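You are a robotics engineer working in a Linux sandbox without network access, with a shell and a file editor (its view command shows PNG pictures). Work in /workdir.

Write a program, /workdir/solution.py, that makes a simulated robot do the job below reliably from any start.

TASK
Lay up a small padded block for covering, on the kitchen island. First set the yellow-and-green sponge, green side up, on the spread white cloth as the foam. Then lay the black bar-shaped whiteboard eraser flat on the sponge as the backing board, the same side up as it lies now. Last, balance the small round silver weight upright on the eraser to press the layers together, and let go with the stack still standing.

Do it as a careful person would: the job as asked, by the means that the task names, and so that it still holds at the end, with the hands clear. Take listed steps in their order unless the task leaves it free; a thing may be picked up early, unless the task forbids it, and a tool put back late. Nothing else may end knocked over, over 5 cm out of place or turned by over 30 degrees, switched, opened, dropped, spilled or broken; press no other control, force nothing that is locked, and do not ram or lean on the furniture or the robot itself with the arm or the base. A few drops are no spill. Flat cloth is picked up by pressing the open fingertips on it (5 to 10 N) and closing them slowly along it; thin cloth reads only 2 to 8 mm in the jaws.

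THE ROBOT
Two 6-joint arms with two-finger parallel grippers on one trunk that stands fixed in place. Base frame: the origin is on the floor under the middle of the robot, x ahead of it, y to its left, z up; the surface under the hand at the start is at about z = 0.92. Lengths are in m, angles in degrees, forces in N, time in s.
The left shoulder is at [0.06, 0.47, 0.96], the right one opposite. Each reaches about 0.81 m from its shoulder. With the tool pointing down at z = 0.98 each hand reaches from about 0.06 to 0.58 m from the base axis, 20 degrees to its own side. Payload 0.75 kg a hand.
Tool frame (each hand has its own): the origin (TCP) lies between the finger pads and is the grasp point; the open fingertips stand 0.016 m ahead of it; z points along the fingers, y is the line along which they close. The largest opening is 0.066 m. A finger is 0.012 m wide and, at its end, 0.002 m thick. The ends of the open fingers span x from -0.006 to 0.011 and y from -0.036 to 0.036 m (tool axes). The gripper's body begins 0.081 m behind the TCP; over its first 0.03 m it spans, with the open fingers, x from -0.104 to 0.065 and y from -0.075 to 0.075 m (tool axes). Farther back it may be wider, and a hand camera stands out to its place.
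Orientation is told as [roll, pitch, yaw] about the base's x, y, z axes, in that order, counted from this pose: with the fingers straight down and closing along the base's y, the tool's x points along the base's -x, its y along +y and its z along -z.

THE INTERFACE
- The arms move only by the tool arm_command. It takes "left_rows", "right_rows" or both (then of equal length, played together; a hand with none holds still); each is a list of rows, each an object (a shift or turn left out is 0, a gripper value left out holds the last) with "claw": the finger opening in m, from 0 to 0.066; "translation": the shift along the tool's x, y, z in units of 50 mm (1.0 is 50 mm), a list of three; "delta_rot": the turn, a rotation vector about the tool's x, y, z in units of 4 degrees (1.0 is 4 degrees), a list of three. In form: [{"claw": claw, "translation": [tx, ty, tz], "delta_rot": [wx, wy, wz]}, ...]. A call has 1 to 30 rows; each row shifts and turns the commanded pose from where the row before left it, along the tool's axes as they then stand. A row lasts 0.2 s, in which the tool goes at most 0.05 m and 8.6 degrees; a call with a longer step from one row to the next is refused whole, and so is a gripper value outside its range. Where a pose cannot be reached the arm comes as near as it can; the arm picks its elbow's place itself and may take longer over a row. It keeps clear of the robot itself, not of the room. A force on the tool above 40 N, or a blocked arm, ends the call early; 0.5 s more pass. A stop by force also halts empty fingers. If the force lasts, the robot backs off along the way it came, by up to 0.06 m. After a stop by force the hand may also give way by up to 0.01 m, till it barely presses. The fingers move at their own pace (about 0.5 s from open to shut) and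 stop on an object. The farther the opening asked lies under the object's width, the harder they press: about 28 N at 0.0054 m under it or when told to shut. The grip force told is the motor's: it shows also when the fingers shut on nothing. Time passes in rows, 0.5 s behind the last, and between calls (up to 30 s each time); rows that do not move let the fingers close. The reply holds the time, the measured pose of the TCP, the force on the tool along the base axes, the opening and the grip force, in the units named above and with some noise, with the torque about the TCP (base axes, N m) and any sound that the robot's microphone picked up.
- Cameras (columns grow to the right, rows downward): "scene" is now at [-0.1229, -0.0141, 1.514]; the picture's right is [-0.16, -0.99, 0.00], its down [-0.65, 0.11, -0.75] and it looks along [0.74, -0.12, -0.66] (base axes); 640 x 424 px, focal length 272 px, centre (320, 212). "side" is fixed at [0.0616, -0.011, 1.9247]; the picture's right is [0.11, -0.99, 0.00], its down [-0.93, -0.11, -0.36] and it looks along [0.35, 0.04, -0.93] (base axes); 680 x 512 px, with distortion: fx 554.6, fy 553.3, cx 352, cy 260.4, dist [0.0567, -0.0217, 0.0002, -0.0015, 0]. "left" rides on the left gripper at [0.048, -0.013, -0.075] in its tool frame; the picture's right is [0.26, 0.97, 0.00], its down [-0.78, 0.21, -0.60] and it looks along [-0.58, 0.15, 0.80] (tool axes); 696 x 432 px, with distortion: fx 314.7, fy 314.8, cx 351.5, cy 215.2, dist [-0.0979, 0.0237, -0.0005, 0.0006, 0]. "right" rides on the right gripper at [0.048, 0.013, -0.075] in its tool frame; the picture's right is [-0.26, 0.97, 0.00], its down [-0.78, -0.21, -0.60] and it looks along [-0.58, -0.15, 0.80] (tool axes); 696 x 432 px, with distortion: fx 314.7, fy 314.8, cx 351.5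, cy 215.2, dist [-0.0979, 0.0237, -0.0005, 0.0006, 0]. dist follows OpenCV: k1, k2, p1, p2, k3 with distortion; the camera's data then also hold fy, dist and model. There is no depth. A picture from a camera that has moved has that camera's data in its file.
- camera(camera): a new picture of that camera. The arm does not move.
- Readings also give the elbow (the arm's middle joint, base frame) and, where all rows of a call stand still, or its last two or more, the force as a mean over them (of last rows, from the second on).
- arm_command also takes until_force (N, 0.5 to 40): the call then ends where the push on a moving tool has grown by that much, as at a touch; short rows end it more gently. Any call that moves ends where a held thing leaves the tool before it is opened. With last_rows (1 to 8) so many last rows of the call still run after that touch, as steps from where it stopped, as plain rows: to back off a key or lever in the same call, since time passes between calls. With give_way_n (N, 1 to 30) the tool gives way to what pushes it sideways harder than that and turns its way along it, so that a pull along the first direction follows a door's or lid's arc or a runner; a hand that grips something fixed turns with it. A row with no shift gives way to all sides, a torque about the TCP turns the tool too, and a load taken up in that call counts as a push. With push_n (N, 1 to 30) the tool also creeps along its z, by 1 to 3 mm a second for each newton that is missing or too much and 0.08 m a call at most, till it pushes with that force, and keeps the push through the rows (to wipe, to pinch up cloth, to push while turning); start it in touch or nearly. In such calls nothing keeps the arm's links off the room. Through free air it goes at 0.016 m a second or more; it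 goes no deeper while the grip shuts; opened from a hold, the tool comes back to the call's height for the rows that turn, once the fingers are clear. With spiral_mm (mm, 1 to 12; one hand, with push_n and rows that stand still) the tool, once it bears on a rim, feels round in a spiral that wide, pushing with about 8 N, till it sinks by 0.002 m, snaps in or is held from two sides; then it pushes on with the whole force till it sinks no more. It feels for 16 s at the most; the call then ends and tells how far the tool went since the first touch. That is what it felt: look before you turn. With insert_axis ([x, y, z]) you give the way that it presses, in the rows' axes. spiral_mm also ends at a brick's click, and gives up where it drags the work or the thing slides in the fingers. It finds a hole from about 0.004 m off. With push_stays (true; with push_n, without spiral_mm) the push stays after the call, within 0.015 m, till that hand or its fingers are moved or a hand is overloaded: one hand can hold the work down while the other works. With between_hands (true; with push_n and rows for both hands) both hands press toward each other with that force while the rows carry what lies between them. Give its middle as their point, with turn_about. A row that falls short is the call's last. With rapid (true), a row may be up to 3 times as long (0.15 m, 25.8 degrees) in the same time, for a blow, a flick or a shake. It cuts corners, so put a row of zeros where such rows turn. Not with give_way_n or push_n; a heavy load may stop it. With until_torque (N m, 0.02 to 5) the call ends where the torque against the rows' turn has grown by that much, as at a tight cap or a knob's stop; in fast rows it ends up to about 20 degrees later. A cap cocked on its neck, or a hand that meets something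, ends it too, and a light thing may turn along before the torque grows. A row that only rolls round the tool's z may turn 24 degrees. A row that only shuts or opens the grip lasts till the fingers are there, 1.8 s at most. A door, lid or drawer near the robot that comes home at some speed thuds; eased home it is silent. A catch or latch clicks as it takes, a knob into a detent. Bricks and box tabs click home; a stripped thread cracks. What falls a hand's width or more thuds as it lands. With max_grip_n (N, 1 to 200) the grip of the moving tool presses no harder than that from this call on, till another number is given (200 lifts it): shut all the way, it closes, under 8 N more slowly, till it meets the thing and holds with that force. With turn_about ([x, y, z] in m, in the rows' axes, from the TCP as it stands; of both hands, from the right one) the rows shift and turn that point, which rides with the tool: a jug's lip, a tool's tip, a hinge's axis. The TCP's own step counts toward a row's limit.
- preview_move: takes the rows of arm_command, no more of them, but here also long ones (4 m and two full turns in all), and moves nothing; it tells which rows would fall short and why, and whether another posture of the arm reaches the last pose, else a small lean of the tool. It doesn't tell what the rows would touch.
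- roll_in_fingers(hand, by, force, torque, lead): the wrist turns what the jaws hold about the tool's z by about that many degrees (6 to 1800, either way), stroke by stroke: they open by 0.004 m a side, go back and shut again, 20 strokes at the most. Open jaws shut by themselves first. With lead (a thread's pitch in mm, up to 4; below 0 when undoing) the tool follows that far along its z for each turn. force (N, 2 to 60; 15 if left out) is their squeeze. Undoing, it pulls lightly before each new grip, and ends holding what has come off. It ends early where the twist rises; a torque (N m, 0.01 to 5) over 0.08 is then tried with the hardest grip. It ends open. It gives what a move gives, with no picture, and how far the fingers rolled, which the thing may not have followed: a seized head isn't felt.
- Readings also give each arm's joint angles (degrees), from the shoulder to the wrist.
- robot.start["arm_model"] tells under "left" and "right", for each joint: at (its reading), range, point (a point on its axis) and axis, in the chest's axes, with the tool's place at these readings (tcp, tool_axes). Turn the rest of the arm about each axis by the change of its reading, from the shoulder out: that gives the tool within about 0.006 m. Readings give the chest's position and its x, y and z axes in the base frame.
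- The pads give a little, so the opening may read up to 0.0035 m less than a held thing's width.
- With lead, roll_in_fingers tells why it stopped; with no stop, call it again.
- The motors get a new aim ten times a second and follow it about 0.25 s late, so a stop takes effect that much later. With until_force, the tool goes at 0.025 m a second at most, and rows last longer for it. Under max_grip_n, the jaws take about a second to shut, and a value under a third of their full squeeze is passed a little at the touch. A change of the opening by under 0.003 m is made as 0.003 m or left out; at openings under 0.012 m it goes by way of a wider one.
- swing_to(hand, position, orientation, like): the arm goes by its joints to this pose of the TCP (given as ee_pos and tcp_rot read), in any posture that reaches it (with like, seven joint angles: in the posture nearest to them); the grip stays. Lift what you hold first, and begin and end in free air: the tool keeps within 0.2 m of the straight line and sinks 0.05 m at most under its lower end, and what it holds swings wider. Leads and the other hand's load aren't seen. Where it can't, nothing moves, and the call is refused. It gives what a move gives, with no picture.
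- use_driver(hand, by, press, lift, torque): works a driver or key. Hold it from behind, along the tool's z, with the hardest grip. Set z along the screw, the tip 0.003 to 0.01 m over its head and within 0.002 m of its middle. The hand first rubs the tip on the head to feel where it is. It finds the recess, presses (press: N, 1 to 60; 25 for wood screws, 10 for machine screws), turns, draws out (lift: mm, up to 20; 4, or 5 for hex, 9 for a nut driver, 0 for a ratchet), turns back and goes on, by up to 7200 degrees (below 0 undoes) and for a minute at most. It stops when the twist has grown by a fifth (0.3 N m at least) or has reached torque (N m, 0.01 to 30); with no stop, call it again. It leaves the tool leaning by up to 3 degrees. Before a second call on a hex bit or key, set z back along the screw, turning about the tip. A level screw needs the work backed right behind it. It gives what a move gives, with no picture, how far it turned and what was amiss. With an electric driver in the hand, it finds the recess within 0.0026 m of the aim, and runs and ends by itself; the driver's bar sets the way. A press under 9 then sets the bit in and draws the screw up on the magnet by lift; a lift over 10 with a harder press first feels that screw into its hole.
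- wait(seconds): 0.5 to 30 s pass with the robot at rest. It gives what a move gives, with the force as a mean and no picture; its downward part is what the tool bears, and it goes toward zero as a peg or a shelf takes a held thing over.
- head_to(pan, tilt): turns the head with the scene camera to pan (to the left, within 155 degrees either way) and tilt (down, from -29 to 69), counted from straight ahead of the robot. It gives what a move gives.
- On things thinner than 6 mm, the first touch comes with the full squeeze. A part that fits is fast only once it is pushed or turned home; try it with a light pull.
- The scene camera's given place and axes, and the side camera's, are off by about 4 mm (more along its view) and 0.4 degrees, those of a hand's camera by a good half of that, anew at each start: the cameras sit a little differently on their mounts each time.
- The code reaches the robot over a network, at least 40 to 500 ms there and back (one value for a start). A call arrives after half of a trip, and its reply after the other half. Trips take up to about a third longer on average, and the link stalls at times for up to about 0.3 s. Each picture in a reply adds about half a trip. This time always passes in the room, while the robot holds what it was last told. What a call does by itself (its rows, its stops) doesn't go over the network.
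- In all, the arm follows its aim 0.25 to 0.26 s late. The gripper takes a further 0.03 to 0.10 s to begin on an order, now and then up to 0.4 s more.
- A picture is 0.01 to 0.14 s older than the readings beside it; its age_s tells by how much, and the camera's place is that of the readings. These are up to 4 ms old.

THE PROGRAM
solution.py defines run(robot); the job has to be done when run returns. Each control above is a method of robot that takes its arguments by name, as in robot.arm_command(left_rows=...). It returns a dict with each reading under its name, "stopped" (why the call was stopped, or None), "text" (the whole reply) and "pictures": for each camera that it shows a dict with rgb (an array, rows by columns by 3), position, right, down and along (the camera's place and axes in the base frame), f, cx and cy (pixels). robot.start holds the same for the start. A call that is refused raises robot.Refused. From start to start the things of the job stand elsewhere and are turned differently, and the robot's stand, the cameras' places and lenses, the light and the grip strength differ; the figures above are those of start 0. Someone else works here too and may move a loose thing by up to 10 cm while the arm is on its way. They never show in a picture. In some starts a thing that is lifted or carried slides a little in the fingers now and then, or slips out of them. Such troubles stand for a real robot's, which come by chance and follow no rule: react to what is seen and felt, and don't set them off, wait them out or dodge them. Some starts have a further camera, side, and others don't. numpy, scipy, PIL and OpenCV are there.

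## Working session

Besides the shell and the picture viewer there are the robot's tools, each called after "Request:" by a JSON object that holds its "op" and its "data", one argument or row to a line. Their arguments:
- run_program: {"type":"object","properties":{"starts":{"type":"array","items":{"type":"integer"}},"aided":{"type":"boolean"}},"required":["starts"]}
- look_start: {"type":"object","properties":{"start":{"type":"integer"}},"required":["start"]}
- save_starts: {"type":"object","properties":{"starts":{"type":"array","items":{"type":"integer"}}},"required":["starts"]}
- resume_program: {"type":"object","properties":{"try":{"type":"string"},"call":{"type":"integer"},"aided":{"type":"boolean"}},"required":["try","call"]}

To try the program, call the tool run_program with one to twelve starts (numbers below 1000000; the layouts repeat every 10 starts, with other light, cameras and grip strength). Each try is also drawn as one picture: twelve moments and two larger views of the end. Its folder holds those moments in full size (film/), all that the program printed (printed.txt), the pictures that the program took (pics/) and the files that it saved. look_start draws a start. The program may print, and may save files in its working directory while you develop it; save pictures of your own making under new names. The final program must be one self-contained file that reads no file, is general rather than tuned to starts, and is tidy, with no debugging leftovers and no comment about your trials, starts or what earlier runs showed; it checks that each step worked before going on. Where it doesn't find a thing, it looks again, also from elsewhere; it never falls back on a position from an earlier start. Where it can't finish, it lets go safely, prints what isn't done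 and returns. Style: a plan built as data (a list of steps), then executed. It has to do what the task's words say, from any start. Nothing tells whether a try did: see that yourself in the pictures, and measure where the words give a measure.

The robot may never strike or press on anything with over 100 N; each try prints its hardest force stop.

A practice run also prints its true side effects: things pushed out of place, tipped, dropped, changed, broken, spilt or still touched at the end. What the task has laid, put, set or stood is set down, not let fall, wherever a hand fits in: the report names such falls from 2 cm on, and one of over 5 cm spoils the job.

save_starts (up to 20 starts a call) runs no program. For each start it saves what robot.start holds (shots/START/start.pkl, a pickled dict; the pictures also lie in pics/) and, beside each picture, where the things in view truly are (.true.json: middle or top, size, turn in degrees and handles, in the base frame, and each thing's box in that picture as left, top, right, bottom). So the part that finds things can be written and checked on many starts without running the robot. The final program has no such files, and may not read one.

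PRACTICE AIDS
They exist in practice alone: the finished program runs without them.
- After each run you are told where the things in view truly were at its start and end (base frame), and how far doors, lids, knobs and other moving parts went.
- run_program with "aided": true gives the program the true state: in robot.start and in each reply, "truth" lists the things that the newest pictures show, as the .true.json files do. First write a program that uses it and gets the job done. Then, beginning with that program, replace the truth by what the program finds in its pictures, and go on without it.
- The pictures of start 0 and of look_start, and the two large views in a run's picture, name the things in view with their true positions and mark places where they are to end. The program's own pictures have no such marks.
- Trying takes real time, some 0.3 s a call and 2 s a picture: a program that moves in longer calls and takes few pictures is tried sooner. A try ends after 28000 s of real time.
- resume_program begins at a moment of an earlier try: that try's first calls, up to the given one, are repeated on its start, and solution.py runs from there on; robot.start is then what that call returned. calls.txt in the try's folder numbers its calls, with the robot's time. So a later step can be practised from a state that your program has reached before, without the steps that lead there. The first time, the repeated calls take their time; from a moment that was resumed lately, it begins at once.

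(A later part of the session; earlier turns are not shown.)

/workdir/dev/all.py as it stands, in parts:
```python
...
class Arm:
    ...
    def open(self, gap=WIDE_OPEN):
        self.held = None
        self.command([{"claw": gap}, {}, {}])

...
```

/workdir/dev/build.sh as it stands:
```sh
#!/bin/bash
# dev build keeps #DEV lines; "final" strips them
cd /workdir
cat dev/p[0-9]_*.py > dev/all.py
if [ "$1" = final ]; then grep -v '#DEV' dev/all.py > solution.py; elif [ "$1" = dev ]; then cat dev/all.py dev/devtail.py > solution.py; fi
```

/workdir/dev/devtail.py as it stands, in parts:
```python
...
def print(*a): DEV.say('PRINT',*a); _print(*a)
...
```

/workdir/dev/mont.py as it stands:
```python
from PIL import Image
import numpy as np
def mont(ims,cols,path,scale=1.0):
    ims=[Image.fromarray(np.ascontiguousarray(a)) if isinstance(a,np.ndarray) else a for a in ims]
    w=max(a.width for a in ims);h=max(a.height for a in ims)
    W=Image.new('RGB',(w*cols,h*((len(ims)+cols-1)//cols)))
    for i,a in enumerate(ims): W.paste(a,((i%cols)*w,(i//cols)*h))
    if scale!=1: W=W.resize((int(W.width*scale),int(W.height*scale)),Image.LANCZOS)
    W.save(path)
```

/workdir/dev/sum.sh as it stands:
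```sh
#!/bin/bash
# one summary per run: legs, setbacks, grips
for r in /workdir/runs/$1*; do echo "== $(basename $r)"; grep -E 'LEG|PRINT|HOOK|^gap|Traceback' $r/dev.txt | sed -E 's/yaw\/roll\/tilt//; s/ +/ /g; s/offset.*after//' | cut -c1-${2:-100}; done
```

Request:
{"op": "run_program", "data": {
  "starts": [15,21,45,49],
  "aided": true
}}

```text
start 15: the program ran to its end; ended at 92 s after 41 calls; force stops 0; side effects: napkin weight tipped; napkin weight on the floor; napkin weight was dropped, not set down; picture: runs/040_start15/film.png
truly, at the start (base frame, m): sponge middle [0.486, -0.102, 0.936]; dish cloth middle [0.523, 0.118, 0.923], its own corners [[0.41, 0.207, 0.924], [0.431, 0.011, 0.923], [0.629, 0.032, 0.923], [0.607, 0.228, 0.923]], 100% lying open; whiteboard eraser middle [0.334, -0.087, 0.933], turned -107.0 degrees; napkin weight middle [0.373, 0.166, 0.933], turned -56.0 degrees; butcher block board middle [0.402, -0.445, 0.932], turned -90.0 degrees; squeezed lime wedge middle [0.442, -0.44, 0.952], turned 10.0 degrees; squeezed lime wedge middle [0.472, -0.38, 0.952], turned -40.0 degrees; squeezed lime wedge middle [0.442, -0.32, 0.952], turned -90.0 degrees
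truly, at the end (base frame, m): sponge middle [0.486, -0.102, 0.936]; dish cloth middle [0.523, 0.118, 0.923], its own corners [[0.41, 0.207, 0.924], [0.431, 0.011, 0.923], [0.629, 0.032, 0.923], [0.607, 0.228, 0.923]], 100% lying open; whiteboard eraser middle [0.334, -0.087, 0.933], turned -107.0 degrees; napkin weight middle [0.282, -0.697, 0.017], turned 44.0 degrees; butcher block board middle [0.402, -0.445, 0.932], turned -90.0 degrees; squeezed lime wedge middle [0.442, -0.44, 0.952], turned 10.0 degrees; squeezed lime wedge middle [0.472, -0.38, 0.952], turned -40.0 degrees; squeezed lime wedge middle [0.442, -0.32, 0.952], turned -90.0 degrees
[180, 0, 109]

start 21: the program ran to its end; ended at 93 s after 40 calls; force stops 0; side effects: napkin weight tipped; napkin weight on the floor; napkin weight was dropped, not set down; picture: runs/040_start21/film.png
truly, at the start (base frame, m): sponge middle [0.493, -0.069, 0.936]; dish cloth middle [0.573, 0.168, 0.923], its own corners [[0.46, 0.257, 0.924], [0.481, 0.061, 0.923], [0.679, 0.082, 0.923], [0.657, 0.278, 0.923]], 100% lying open; whiteboard eraser middle [0.366, 0.072, 0.933], turned -163.0 degrees; napkin weight middle [0.412, 0.244, 0.933], turned 11.0 degrees; butcher block board middle [0.437, -0.395, 0.932], turned -90.0 degrees; squeezed lime wedge middle [0.477, -0.39, 0.952], turned 10.0 degrees; squeezed lime wedge middle [0.507, -0.33, 0.952], turned -40.0 degrees; squeezed lime wedge middle [0.477, -0.27, 0.952], turned -90.0 degrees
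truly, at the end (base frame, m): sponge middle [0.493, -0.069, 0.936]; dish cloth middle [0.573, 0.168, 0.923], its own corners [[0.461, 0.257, 0.924], [0.481, 0.061, 0.923], [0.679, 0.082, 0.923], [0.658, 0.278, 0.923]], 100% lying open; whiteboard eraser middle [0.366, 0.072, 0.933], turned -163.0 degrees; napkin weight middle [1.304, 1.709, 0.014], turned 99.0 degrees; butcher block board middle [0.437, -0.395, 0.932], turned -90.0 degrees; squeezed lime wedge middle [0.477, -0.39, 0.952], turned 10.0 degrees; squeezed lime wedge middle [0.507, -0.33, 0.952], turned -40.0 degrees; squeezed lime wedge middle [0.477, -0.27, 0.952], turned -90.0 degrees
[109, 0, 146]

start 45: the program ran to its end; ended at 113 s after 41 calls; force stops 0; side effects: napkin weight tipped; napkin weight on the floor; napkin weight was dropped, not set down; picture: runs/040_start45/film.png
truly, at the start (base frame, m): sponge middle [0.486, -0.102, 0.936]; dish cloth middle [0.523, 0.118, 0.923], its own corners [[0.41, 0.207, 0.924], [0.431, 0.011, 0.923], [0.629, 0.032, 0.923], [0.607, 0.228, 0.923]], 100% lying open; whiteboard eraser middle [0.334, -0.087, 0.933], turned -107.0 degrees; napkin weight middle [0.373, 0.166, 0.933], turned -56.0 degrees; squeezed lime wedge middle [0.442, -0.32, 0.952], turned -90.0 degrees; squeezed lime wedge middle [0.472, -0.38, 0.952], turned -40.0 degrees; squeezed lime wedge middle [0.442, -0.44, 0.952], turned 10.0 degrees; butcher block board middle [0.402, -0.445, 0.932], turned -90.0 degrees
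truly, at the end (base frame, m): sponge middle [0.486, -0.102, 0.936]; dish cloth middle [0.519, 0.12, 0.923], its own corners [[0.406, 0.208, 0.924], [0.429, 0.015, 0.924], [0.626, 0.035, 0.923], [0.601, 0.23, 0.923]], 100% lying open; whiteboard eraser middle [0.334, -0.087, 0.933], turned -107.0 degrees; napkin weight middle [-0.064, 0.512, 0.017], turned 127.0 degrees; butcher block board middle [0.402, -0.445, 0.932], turned -90.0 degrees; squeezed lime wedge middle [0.442, -0.44, 0.952], turned 10.0 degrees; squeezed lime wedge middle [0.472, -0.38, 0.952], turned -40.0 degrees; squeezed lime wedge middle [0.442, -0.32, 0.952], turned -90.0 degrees
[146, 0, 109]

start 49: the program ran to its end; ended at 184 s after 82 calls; force stops 0; side effects: napkin weight tipped; napkin weight on the floor; napkin weight was dropped, not set down; picture: runs/040_start49/film.png
truly, at the start (base frame, m): sponge middle [0.46, -0.014, 0.936]; dish cloth middle [0.573, 0.168, 0.923], its own corners [[0.46, 0.257, 0.924], [0.482, 0.061, 0.923], [0.679, 0.082, 0.923], [0.657, 0.278, 0.923]], 100% lying open; whiteboard eraser middle [0.333, -0.071, 0.933], turned 121.0 degrees; napkin weight middle [0.392, 0.202, 0.933], turned -61.0 degrees; squeezed lime wedge middle [0.481, -0.27, 0.952], turned -90.0 degrees; squeezed lime wedge middle [0.511, -0.33, 0.952], turned -40.0 degrees; butcher block board middle [0.441, -0.395, 0.932], turned -90.0 degrees; squeezed lime wedge middle [0.481, -0.39, 0.952], turned 10.0 degrees
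truly, at the end (base frame, m): sponge middle [0.46, -0.014, 0.936]; dish cloth middle [0.568, 0.168, 0.923], its own corners [[0.451, 0.25, 0.924], [0.482, 0.058, 0.923], [0.678, 0.086, 0.923], [0.647, 0.281, 0.923]], 100% lying open; whiteboard eraser middle [0.333, -0.071, 0.933], turned 121.0 degrees; napkin weight middle [-0.469, 0.114, 0.017], turned -83.0 degrees; butcher block board middle [0.441, -0.395, 0.932], turned -90.0 degrees; squeezed lime wedge middle [0.481, -0.39, 0.952], turned 10.0 degrees; squeezed lime wedge middle [0.511, -0.33, 0.952], turned -40.0 degrees; squeezed lime wedge middle [0.481, -0.27, 0.952], turned -90.0 degrees
[0, 180, 109, 0, 0, 0, 'the left arm was stopped: stopped in row']
```

```bash
cd /workdir && python - <<'E'
import glob,re,numpy as np
n=0
for f in sorted(glob.glob('runs/0[23]*/dev.txt')):
    k=0
    for l in open(f):
        if l.startswith('gap'): k=0
        if 'held eraser' in l:
            k+=1; m=re.findall(r'\[([^\]]*)\]',l); n+=1
            if len(m)==2:
                a,b=(np.array(x.split(),float) for x in m)
                if np.linalg.norm(a)>2.2 or np.abs(b).max()>2.5: print(f[5:-8],'look',k,a,b)
            else: print(f[5:-8],'look',k,'nofit',l.split('eraser')[1].strip())
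print(n)
E
awk '{print}' runs/039_start100/calls.txt | sed -n 60,130p | awk '{printf "%s:%s:%s ", $1,$2,substr($4,1,3)}'; ls runs/039_start100/pics | grep png | tr '\n' ' ' | sed 's/.png//g'
```

```text
60:104.8:arm 61:104.8:cam 62:111.0:arm 63:111.1:cam 64:116.8:arm 65:116.9:cam 66:122.9:arm 67:123.0:cam 68:124.8:arm 69:124.8:cam 70:127.4:arm 71:127.5:cam 72:128.7:arm 73:130.1:arm 74:132.0:arm 75:132.1:cam 76:134.7:arm 77:134.7:cam 78:138.0:arm 79:139.6:arm 80:139.6:cam 81:141.1:arm 82:143.7:arm 83:143.7:cam 84:149.4:arm 85:149.4:cam 86:155.6:arm 87:155.6:cam 88:157.6:arm 89:157.7:cam 90:160.2:arm 91:160.3:cam 92:161.5:arm 93:162.8:arm 94:165.0:arm 95:165.0:cam 96:167.5:arm 97:168.8:arm 98:174.5:arm 99:175.8:arm 100:175.9:cam 101:182.0:arm 102:182.0:cam 103:184.0:arm 104:184.1:cam 105:186.6:arm 106:186.7:cam 107:187.9:arm 108:189.4:arm 109:191.6:arm 110:191.6:cam 111:195.2:arm 112:195.2:cam 113:197.0:arm 114:197.1:cam 115:199.1:arm 116:199.1:cam 117:199.4:cam 118:201.0:arm 119:204.4:arm 120:204.5:cam 121:206.6:hea 122:206.7:cam 123:208.8:hea 124:208.9:cam 125:211.0:arm 126:211.1:cam 127:214.6:arm 128:214.6:cam 129:216.1:arm 130:218.7:arm 000_left 000_right 000_scene 000_side 005_scene 007_right 010_right 012_right 016_right 019_right 022_right 025_right 028_scene 031_right 033_right 035_right 039_right 042_right 044_right 046_right 049_right 052_right 055_scene 058_left 060_left 063_left 065_left 070_left 076_scene 079_left 081_scene 083_left 086_left 088_left 093_left 095_left 099_left 102_left 105_scene 107_right 110_right 112_right 116_right 122_scene 124_right 126_right 129_right 133_right 135_right 138_right 140_right 141_scene 144_scene 146_scene 148_scene 150_right 152_right 155_right 159_scene 161_scene 163_scene 165_left 167_left 169_left 172_left 175_right 177_right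 180_right 183_scene 185_right 187_right 189_right 191_right 196_right 198_right 200_right 202_right 206_right 208_scene Traceback (most recent call last):
  File "<stdin>", line 10, in <module>
  File "<stdin>", line 10, in <genexpr>
ValueError: could not convert string to float: ','
```

```bash
cd /workdir && cp dev/good_v1.py solution.py && python - <<'E'
import glob,re,numpy as np
n=0
for f in sorted(glob.glob('runs/0[23]*/dev.txt')):
    k=0
    for l in open(f):
        if l.startswith('gap'): k=0
        if 'held eraser' in l:
            k+=1; m=re.findall(r'\[([^\]]*)\]',l)[-2:]; n+=1
            try:
                a,b=(np.array(x.split(),float) for x in m)
                if np.linalg.norm(a)>2.4 or np.abs(b).max()>2.5: print(f[5:-8],'look',k,a,b)
            except Exception: pass
print(n)
E
python - <<'E'
import sys,glob,cv2; sys.path.insert(0,'/workdir/dev')
from mont import mont
d='/workdir/runs/039_start100/pics/'
ims=[]
for n in ['070_left','116_right','135_right','138_right','140_right','141_scene','144_scene','146_scene','150_right']:
    a=cv2.imread(d+n+'.png')[...,::-1].copy()
    if 'scene' in n: a=cv2.resize(a[130:274,260:492],None,fx=3,fy=3,interpolation=cv2.INTER_CUBIC)
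    cv2.putText(a,n,(5,30),0,1,(255,255,0),2); ims.append(a)
mont(ims,3,'/workdir/pics/m0.png',0.7)
E
```

```text
021_start0 look 1 [-1.5 -0.4  2.2] [0.1 0.6 0.1]
021_start0 look 2 [ 1.   0.  -4.8] [ 0.  -1.2 -0.2]
021_start4 look 4 [ 0.2 -0.  -3.8] [-0.  -0.7 -0.4]
021_start9 look 1 [-2.4 -0.  -0.8] [0.1 1.1 0.2]
021_start9 look 2 [ 0.7  0.1 -3.6] [-0.1 -1.4  0.1]
021_start9 look 3 [ 0.2 -0.1 -2.5] [ 0.  -0.8 -0. ]
022_start5 look 1 [-2.3 -0.9  2.5] [ 0.5 -0.8 -0.3]
022_start5 look 2 [ 1.1  1.2 -2.8] [-0.5  1.1  0.3]
022_start8 look 1 [-2.1 -0.4  1.4] [ 0.2  1.3 -0.2]
022_start8 look 2 [ 0.6 -0.  -4.5] [ 0.1 -1.3 -0. ]
028_start31 look 1 [0.1 0.1 3.5] [-0.  -1.7  0.5]
028_start35 look 1 [ 0.8 -0.1  2.6] [ 0.1  0.5 -0.4]
028_start35 look 2 [-1.4  0.2 -4.4] [-0.2  0.3  0. ]
028_start38 look 1 [-1.3 -0.2  2.7] [ 0.1  1.2 -0.3]
028_start39 look 1 [-2.9 -0.  -0.5] [0.  1.5 0.6]
028_start39 look 2 [ 1.2  0.2 -3.6] [-0.1 -1.7 -0.3]
028_start39 look 6 [-1.3 -0.2 -6.1] [ 0.1  2.8 -0.2]
031_start30 look 1 [-0.2  0.1  3.2] [-0.  -1.2  0.5]
031_start35 look 1 [-0.1  0.   5.2] [ 0.   0.7 -0.2]
031_start35 look 1 [ 0.8 -0.1 -8.4] [-0.1  1.6  0.2]
031_start37 look 2 [ 0.7 -0.2 -3.1] [ 0.2 -1.  -0.4]
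179
```

View /workdir/pics/m0.png

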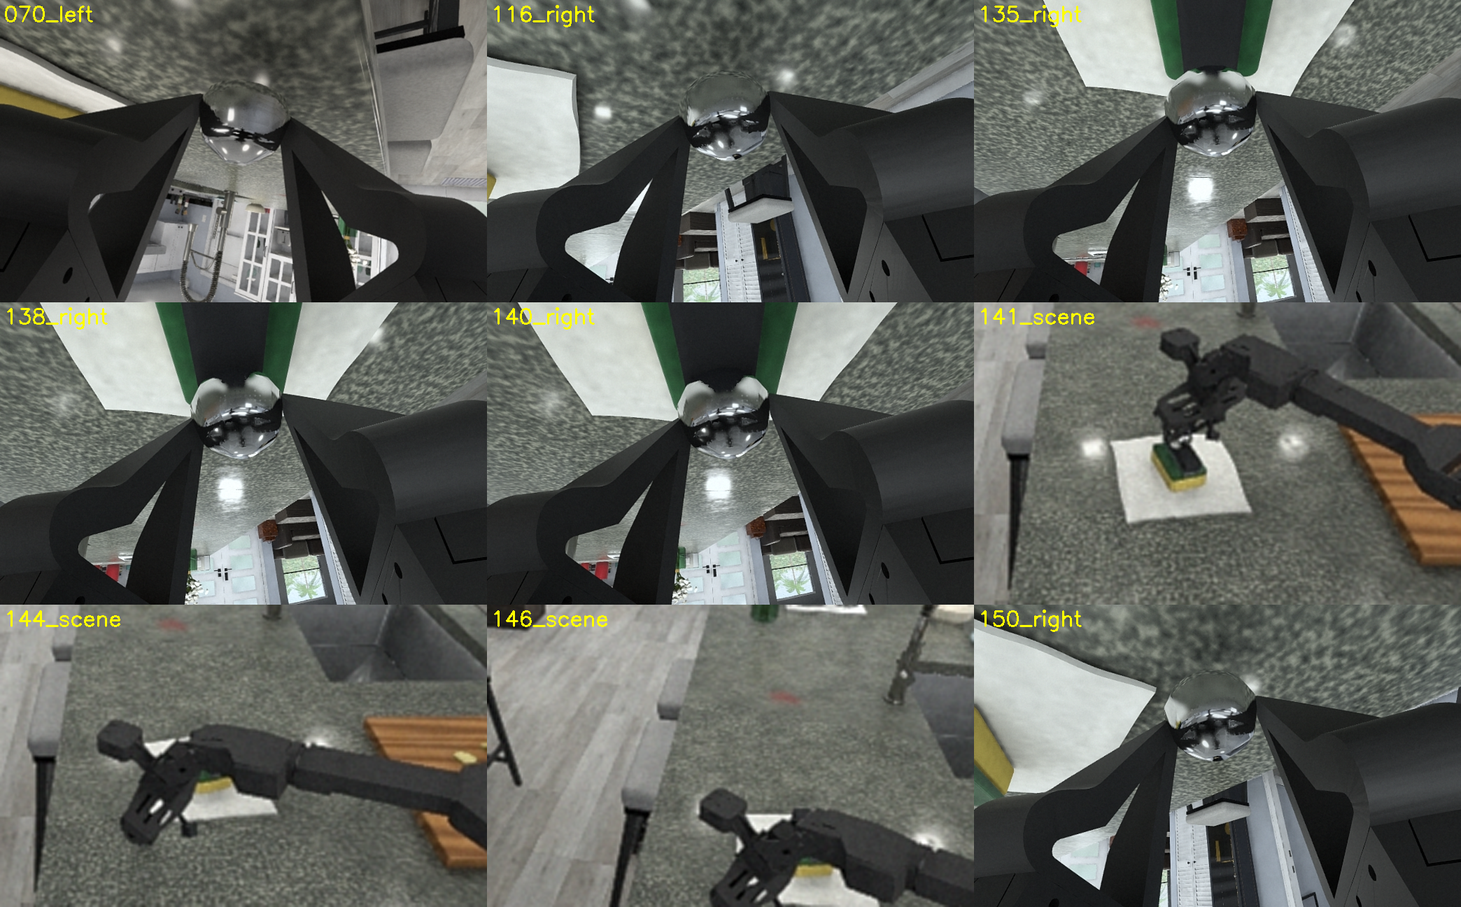

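```bash
cd /workdir && dev/build.sh dev
```

```text
(no output)
```

Request:
{"op": "run_program", "data": {
  "starts": [100,102,107],
  "aided": true
}}

```text
start 100: the program ran to its end; ended at 737 s after 399 calls; force stops 0; side effects: napkin weight tipped; board eraser doesn't lie flat; picture: runs/041_start100/film.png
truly, at the start (base frame, m): sponge middle [0.491, -0.319, 0.936]; dish cloth middle [0.523, -0.132, 0.923], its own corners [[0.41, -0.043, 0.924], [0.431, -0.239, 0.923], [0.629, -0.218, 0.923], [0.607, -0.022, 0.923]], 100% lying open; whiteboard eraser middle [0.37, -0.307, 0.933], turned -72.0 degrees; napkin weight middle [0.588, 0.063, 0.933], turned -139.0 degrees; squeezed lime wedge middle [0.537, -0.57, 0.952], turned -90.0 degrees; butcher block board middle [0.497, -0.695, 0.932], turned -90.0 degrees
truly, at the end (base frame, m): sponge middle [0.517, -0.136, 0.941]; dish cloth middle [0.522, -0.132, 0.923], its own corners [[0.408, -0.045, 0.924], [0.432, -0.241, 0.923], [0.629, -0.217, 0.923], [0.605, -0.021, 0.923]], 100% lying open; whiteboard eraser middle [0.577, -0.112, 0.961], turned 18.0 degrees; napkin weight middle [0.679, -0.08, 0.933], turned 40.0 degrees; butcher block board middle [0.497, -0.695, 0.932], turned -90.0 degrees; squeezed lime wedge middle [0.537, -0.57, 0.952], turned -90.0 degrees; squeezed lime wedge middle [0.537, -0.69, 0.952], turned 10.0 degrees
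Looking again: the eraser is not where it was
Looking again: the eraser is nowhere to be seen
Looking again: the eraser is not where it was
Looking again: the eraser does not show clearly from the hand
Looking again: the eraser is nowhere to be seen
Looking again: the eraser is nowhere to be seen
Looking again: the eraser is not where it was
Looking again: the eraser is nowhere to be seen
Looking again: the eraser is nowhere to be seen
Looking again: the eraser is not where it was
Looking again: the eraser is not where it was
Looking again: the eraser is nowhere to be seen
Looking again: the eraser has been moved
Looking again: the eraser has been moved
Looking again: the eraser is not where it was
Looking again: the eraser is not where it was
Not done: lay the eraser flat on the sponge; balance the weight upright on the eraser

start 102: the program ran to its end; ended at 202 s after 107 calls; force stops 0; side effects: none; picture: runs/041_start102/film.png
truly, at the start (base frame, m): sponge middle [0.692, -0.238, 0.936]; dish cloth middle [0.523, -0.082, 0.923], its own corners [[0.41, 0.007, 0.924], [0.431, -0.189, 0.923], [0.629, -0.168, 0.923], [0.607, 0.028, 0.923]], 100% lying open; whiteboard eraser middle [0.41, -0.315, 0.933], turned -113.0 degrees; napkin weight middle [0.685, 0.109, 0.933], turned -160.0 degrees
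truly, at the end (base frame, m): sponge middle [0.528, -0.085, 0.941]; dish cloth middle [0.528, -0.077, 0.923], its own corners [[0.41, 0.005, 0.924], [0.443, -0.189, 0.923], [0.638, -0.155, 0.923], [0.605, 0.039, 0.923]], 100% lying open; whiteboard eraser middle [0.53, -0.083, 0.97], turned -125.0 degrees; napkin weight middle [0.531, -0.08, 0.996], turned 149.0 degrees; butcher block board middle [0.607, -0.645, 0.932], turned -90.0 degrees; squeezed lime wedge middle [0.647, -0.64, 0.952], turned 10.0 degrees; squeezed lime wedge middle [0.647, -0.52, 0.952], turned -90.0 degrees
Done: the stack stands, and the hands are clear.

start 107: the program ran to its end; ended at 138 s after 76 calls; force stops 0; side effects: none; picture: runs/041_start107/film.png
truly, at the start (base frame, m): sponge middle [0.496, -0.306, 0.936]; dish cloth middle [0.523, -0.082, 0.923], its own corners [[0.41, 0.007, 0.924], [0.431, -0.189, 0.923], [0.629, -0.168, 0.923], [0.607, 0.028, 0.923]], 100% lying open; whiteboard eraser middle [0.337, -0.159, 0.933], turned 25.0 degrees; napkin weight middle [0.47, 0.133, 0.933], turned -18.0 degrees; squeezed lime wedge middle [0.464, -0.52, 0.952], turned -90.0 degrees; squeezed lime wedge middle [0.494, -0.58, 0.952], turned -40.0 degrees; squeezed lime wedge middle [0.464, -0.64, 0.952], turned 10.0 degrees; butcher block board middle [0.424, -0.645, 0.932], turned -90.0 degrees
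truly, at the end (base frame, m): sponge middle [0.529, -0.082, 0.941]; dish cloth middle [0.523, -0.082, 0.923], its own corners [[0.41, 0.007, 0.924], [0.431, -0.189, 0.923], [0.629, -0.168, 0.923], [0.607, 0.028, 0.923]], 100% lying open; whiteboard eraser middle [0.531, -0.078, 0.97], turned 23.0 degrees; napkin weight middle [0.533, -0.078, 0.996], turned -57.0 degrees; butcher block board middle [0.424, -0.645, 0.932], turned -90.0 degrees; squeezed lime wedge middle [0.464, -0.64, 0.952], turned 10.0 degrees; squeezed lime wedge middle [0.464, -0.52, 0.952], turned -90.0 degrees; squeezed lime wedge middle [0.494, -0.58, 0.952], turned -40.0 degrees
Looking again: the weight is not where it was
Done: the stack stands, and the hands are clear.
```

```bash
cd /workdir && dev/sum.sh 041_ 120
```

```text
== 041_start100
LEG sponge stack right cost 0.18 [ 20.5 0. -10. ] -> [ 32.9 0. -10. ] to [ 536.4 -134.4 925. ]
gap 0.0363 3.3  [ 0.1 0.3 -4.3]
LEG eraser stack right cost 0.91 [-111.6 0. -25. ] -> [-19.3 0. -25. ] to [ 537.3 -133.8 956.8]
gap 0.0292 24.1  [ 1.1 0.7 -2.8]
LEG weight shift left cost 3.64 [ -9.4 0. -40. ] -> [-12.1 0. -40. ] to [420. 30. 920.]
gap 0.0386 31.2  [ 0.9 -2.2 0.4]
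LEG weight stack right cost 0.78 [ 7.2 0. -30. ] -> [ -0.2 0. -30. ] to [ 563.5 -124.9 982.3]
gap 0.0386 30.6  [ 5. 1.8 -0.7]
LEG eraser stack right cost 0.53 [ 21.8 0. -25. ] -> [-20.6 0. -25. ] to [ 535.2 -134.1 955.6]
PRINT Looking again: the eraser is not where it was
PRINT Looking again: the eraser is nowhere to be seen
LEG eraser shift right cost 5.43 [ 12.6 9. -35.4] -> [ 7.4 9. -35. ] to [ 630. -300. 920.]
PRINT Looking again: the eraser is not where it was
LEG eraser stack right cost 4.78 [ -6.3 0. -35. ] -> [-21.9 0. -35. ] to [ 535.2 -134.1 955.6]
PRINT Looking again: the eraser does not show clearly from the hand
PRINT Looking again: the eraser is nowhere to be seen
PRINT Looking again: the eraser is nowhere to be seen
LEG eraser shift left cost 2.20 [-31.4 -1.8 -15.4] -> [-43.7 0. -15. ] to [330. 0. 920.]
PRINT Looking again: the eraser is not where it was
PRINT Looking again: the eraser is nowhere to be seen
PRINT Looking again: the eraser is nowhere to be seen
LEG eraser shift right cost 8.60 [ 7.3 18. -30. ] -> [-14.7 18. -30. ] to [ 600. -300. 920.]
PRINT Looking again: the eraser is not where it was
LEG eraser stack right cost 1.65 [31.9 -0. 20. ] -> [160. 0. 20.] to [ 535.2 -134.1 955.6]
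PRINT Looking again: the eraser is not where it was
PRINT Looking again: the eraser is nowhere to be seen
LEG eraser shift right cost 6.40 [ 14.4 9. -40. ] -> [ 7.4 9. -40. ] to [ 630. -300. 920.]
PRINT Looking again: the eraser has been moved
LEG eraser shift right cost 7.67 [ 25.9 9.6 -40.7] -> [ 7.4 9. -40. ] to [ 630. -300. 920.]
PRINT Looking again: the eraser has been moved
LEG eraser stack right cost 1.83 [ 50.7 0. -20. ] -> [-19.9 0. -20. ] to [ 535.2 -134.1 955.6]
PRINT Looking again: the eraser is not where it was
LEG eraser stack right cost 0.75 [ 50.6 0. -20. ] -> [-19.9 0. -20. ] to [ 535.2 -134.1 955.6]
PRINT Looking again: the eraser is not where it was
PRINT Not done: lay the eraser flat on the sponge; balance the weight upright on the eraser
== 041_start102
LEG sponge stack right cost 0.97 [ 4.8 0. -30. ] -> [-37.3 0. -30. ] to [526.3 -81.1 924.9]
gap 0.0291 3.2  [ 0.7 -1.1 -0.2]
LEG sponge stack right cost 0.35 [-40.9 -2.5 -32.2] -> [-35. 0. -20.] to [526.3 -81.1 924.9]
gap 0.0363 3.0  [ 2.5 -1.7 -0.5]
LEG eraser stack right cost 0.78 [ 56. 0. -30.] -> [ 19.8 0. -30. ] to [527.5 -84.1 955.2]
gap 0.0295 22.3  [-0.8 -0.6 -1.1]
LEG weight shift left cost 5.08 [ 1.1 0. -45. ] -> [ -8.7 0. -45. ] to [360. 60. 920.]
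gap 0.0384 28.4  [-1.2 -1.3 0.3]
LEG weight stack right cost 0.79 [ 16.7 0. -30. ] -> [ 17.6 0. -30. ] to [529.4 -80.3 981.3]
gap 0.0387 28.9  [ 1.4 -1.4 -0.9]
PRINT Done: the stack stands, and the hands are clear.
== 041_start107
LEG sponge stack right cost 0.37 [ 53.9 0. -20. ] -> [ 35. 0. -20.] to [531.6 -83.4 924.9]
gap 0.035 3.4  [ 0.3 1.8 -2.4]
LEG eraser stack right cost 0.74 [-31.4 0. -30. ] -> [-20.7 -0. -30. ] to [532.8 -81.7 955.8]
gap 0.0289 25.1  [1.3 0.2 2.1]
LEG weight shift left cost 2.29 [-5.6 0. -5. ] -> [-6.4 0. -5. ] to [360. 60. 920.]
PRINT Looking again: the weight is not where it was
LEG weight stack right cost 2.13 [ -1.3 0. -45. ] -> [-22. 0. -45.] to [536.1 -78.9 981.1]
gap 0.0385 27.7  [ 1.2 -1.2 -1.3]
PRINT Done: the stack stands, and the hands are clear.
```

```bash
cd /workdir && cp dev/good_v1.py solution.py; awk '/LEG eraser stack/{f=1} f' runs/041_start100/dev.txt | cut -c1-130 | sed -E 's/ err .*bend/ bend/' | head -92 | grep -v 'weight (\|^#.* left'
```

```text
LEG eraser stack right cost 0.91 yaw/roll/tilt [-111.6    0.   -25. ] -> [-19.3   0.  -25. ] to [ 537.3 -133.8  956.8]
#11 right reg (126, 129) bend 82 gap 0.066
   confirm eraser (0.98, 0.99, 1.0) [ 378.8 -311.6  920.4] -71 dt [ 8.8 -4.6] 
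#12 right reg (94, 95) bend 90 gap 0.066
   confirm eraser (1.0, 0.99, 0.98) [ 378.6 -311.6  920.4] -72 dt [ 8.6 -4.6] 
   miss [ 2.3 -1.  -0. ] 1.0
#13 right reg (47, 49) bend 93 gap 0.066
   confirm eraser (0.91, 0.94, 1.0) [ 378.4 -311.6  920.5] -72 dt [ 8.4 -4.6] 
   miss [-0.   1.8  0. ] 0.7
gap 0.0292 24.1 offset [-0.   1.8  0. ] after [ 1.1  0.7 -2.8]
#14 right reg (65, 66) bend 89 gap 0.0292
   held eraser (0.7, 1.0, 0.91) [-1.6 -0.   4.4] [ 0.1 -0.5  0.1]
#15 right reg (108, 139) bend 50 gap 0.029
   held eraser (0.93, 1.0, 0.93) [-0.1 -0.2 -5.2] [ 0.1  0.7 -0.6]
   confirm sponge (0.78, 1.0, 0.19) [ 539.  -132.3  925. ] 18 dt [12.  -0.3] 
   miss [ 1.9 -3.6 30.5] 0.0
#16 right reg (88, 104) bend 51 gap 0.029
   held eraser (0.95, 1.0, 0.93) [-0.1 -0.1  0. ] [-0.2  0.1 -0.1]
   confirm sponge (0.72, 1.0, 0.11) [ 538.7 -132.4  925.1] 18 dt [11.7 -0.4] 
   miss [ 2.4  0.1 15.5] 0.0
#17 right reg (61, 73) bend 54 gap 0.029
   held eraser (0.95, 1.0, 0.93) [ 0.1 -0.1 -0.1] [-0.2 -0.2 -0.1]
   confirm sponge (0.78, 1.0, 0.11) [ 536.1 -133.7  924.6] 18 dt [10.1 -1.7] 
   miss [6.2 0.2 0. ] 0.0
#18 right reg (67, 75) bend 54 gap 0.029
   held eraser (0.9, 1.0, 0.93) [ 0.  -0.1 -0. ] [-0.2  0.  -0. ]
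   confirm sponge (0.78, 1.0, 0.1) [ 535.2 -134.1  924.6] 18 dt [ 9.2 -2.1] 
   miss [ 7.3  0.1 -0. ] 0.0
#19 right reg (74, 80) bend 55 gap 0.066
   confirm eraser (0.75, 1.0, 1.0) [ 564.4 -123.9  956.5] 18 dt [11.4 -0.9] 
#20 right reg (157, 189) bend 54 gap 0.066
   confirm eraser (0.97, 1.0, 1.0) [ 563.5 -124.9  956.3] 19 dt [11.5 -0.9] 
#21 head 0
   confirm cloth (1.0, 0.92, 0.61) [ 536.2 -135.   920. ] 7 dt [14.2 -3. ] 
   confirm sponge (0.94, 0.92, 0.27) [ 539.2 -133.2  925. ] 18 dt [16.2 -0.2] 
   confirm eraser (1.0, 0.96, 1.0) [ 566.9 -124.8  955.6] 18 dt [14.9 -0.8] 
LEG weight shift left cost 3.64 yaw/roll/tilt [ -9.4   0.  -40. ] -> [-12.1   0.  -40. ] to [420.  30. 920.]
   miss [-0.2 -0.9 -0.2] 0.3
   lingers 0.59 1.0
   miss [0.6 1.4 0.4] 0.1
gap 0.0386 31.2 offset [ 0.6 -0.   0.7] after [ 0.9 -2.2  0.4]
   miss [ 1.4 -3.6 24.3] 0.0
   miss [ 1.   1.6 -0.2] 0.0
#30 head 0
   confirm cloth (1.0, 0.91, 0.61) [ 536.2 -134.9  920. ] 7 dt [14.2 -2.9] 
   confirm sponge (0.94, 0.92, 0.27) [ 539.4 -133.1  925. ] 18 dt [16.4 -0.1] 
   confirm eraser (1.0, 0.96, 1.0) [ 567.  -124.8  955.6] 17 dt [15.  -0.8] 
LEG weight stack right cost 0.78 yaw/roll/tilt [  7.2   0.  -30. ] -> [ -0.2   0.  -30. ] to [ 563.5 -124.9  982.3]
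#31 right reg (119, 121) bend 62 gap 0.066
#32 right reg (81, 81) bend 58 gap 0.066
   miss [-1.5 -1.8  0.1] 0.3
#33 right reg (35, 37) bend 54 gap 0.066
   miss [ 1.2 -1.3  0. ] 0.2
gap 0.0386 30.6 offset [ 3.8 -1.3 -0.5] after [ 5.   1.8 -0.7]
#34 right reg (49, 49) bend 57 gap 0.0386
#35 right reg (121, 180) bend 42 gap 0.0386
   confirm eraser (1.0, 1.0, 0.45) [ 563.5 -125.2  955.8] 19 dt [11.5 -1.2] 
   miss [ 1.7 -4.2 31.5] 0.0
#36 right reg (110, 145) bend 48 gap 0.0386
   confirm eraser (0.83, 1.0, 0.36) [ 564.8 -125.1  957.5] 19 dt [12.8 -1.1] 
   miss [-1.7  3.9  7.4] 0.0
#37 right reg (114, 162) bend 44 gap 0.0386
   confirm eraser (0.72, 1.0, 0.39) [ 564.7 -124.9  955.8] 19 dt [12.7 -0.9] 
   miss [-0.1  0.2 15.7] 0.0
#38 right reg (100, 130) bend 48 gap 0.0386
   confirm eraser (0.78, 1.0, 0.33) [ 564.1 -124.3  956. ] 19 dt [12.1 -1.3] 
   miss [ 3.4 -1.2  0.6] 0.0
#39 right reg (95, 120) bend 48 gap 0.0655
#40 right reg (166, 219) bend 51 gap 0.0655
#41 head 0
   confirm cloth (1.0, 0.9, 0.56) [ 536. -135.  920.] 6 dt [14. -3.] 
   confirm sponge (0.94, 0.95, 0.33) [ 532.9 -135.7  925. ] 20 dt [15.9  0.3] 
```

```bash
cd /workdir; ls; ls dev; wc -l dev/p*.py solution.py; cmp solution.py dev/good_v1.py; ls -d */ | tail -30
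```

```text
dev
dump.py
pics
runs
shots
solution.py
start0
all.py
base.py
build.sh
cmp.py
collect.py
core.py
devtail.py
drop_hook.py
ed.py
exp1.py
exp2.py
exp3.py
exp4head.py
exp5.py
exp6.py
exp7.py
exp_drop.py
exp_grip.py
exp_lift.py
exp_map.py
exphead.py
gm.py
good_v1.py
mont.py
old
p0_head.py
p1_vision.py
p2_things.py
p3_arm.py
p4_plan.py
p5_scene.py
p6_job.py
sg.py
sh.py
show.py
sum.sh
t1.py
t10.py
t11.py
t2.py
t3.py
t4.py
t5.py
t6.py
t7.py
t8.py
t9.py
tc.py
tc2.py
tcov.py
tel.py
tp.py
ts.py
tw.py
tw2.py
tw3.py
tw4.py
tw5.py
vis.py
wdata.pkl
wg.py
z1.py
z2.py
z3.py
    95 dev/p0_head.py
   251 dev/p1_vision.py
   266 dev/p2_things.py
   215 dev/p3_arm.py
   100 dev/p4_plan.py
   163 dev/p5_scene.py
   256 dev/p6_job.py
  1324 solution.py
  2670 total
dev/
pics/
runs/
shots/
start0/
```

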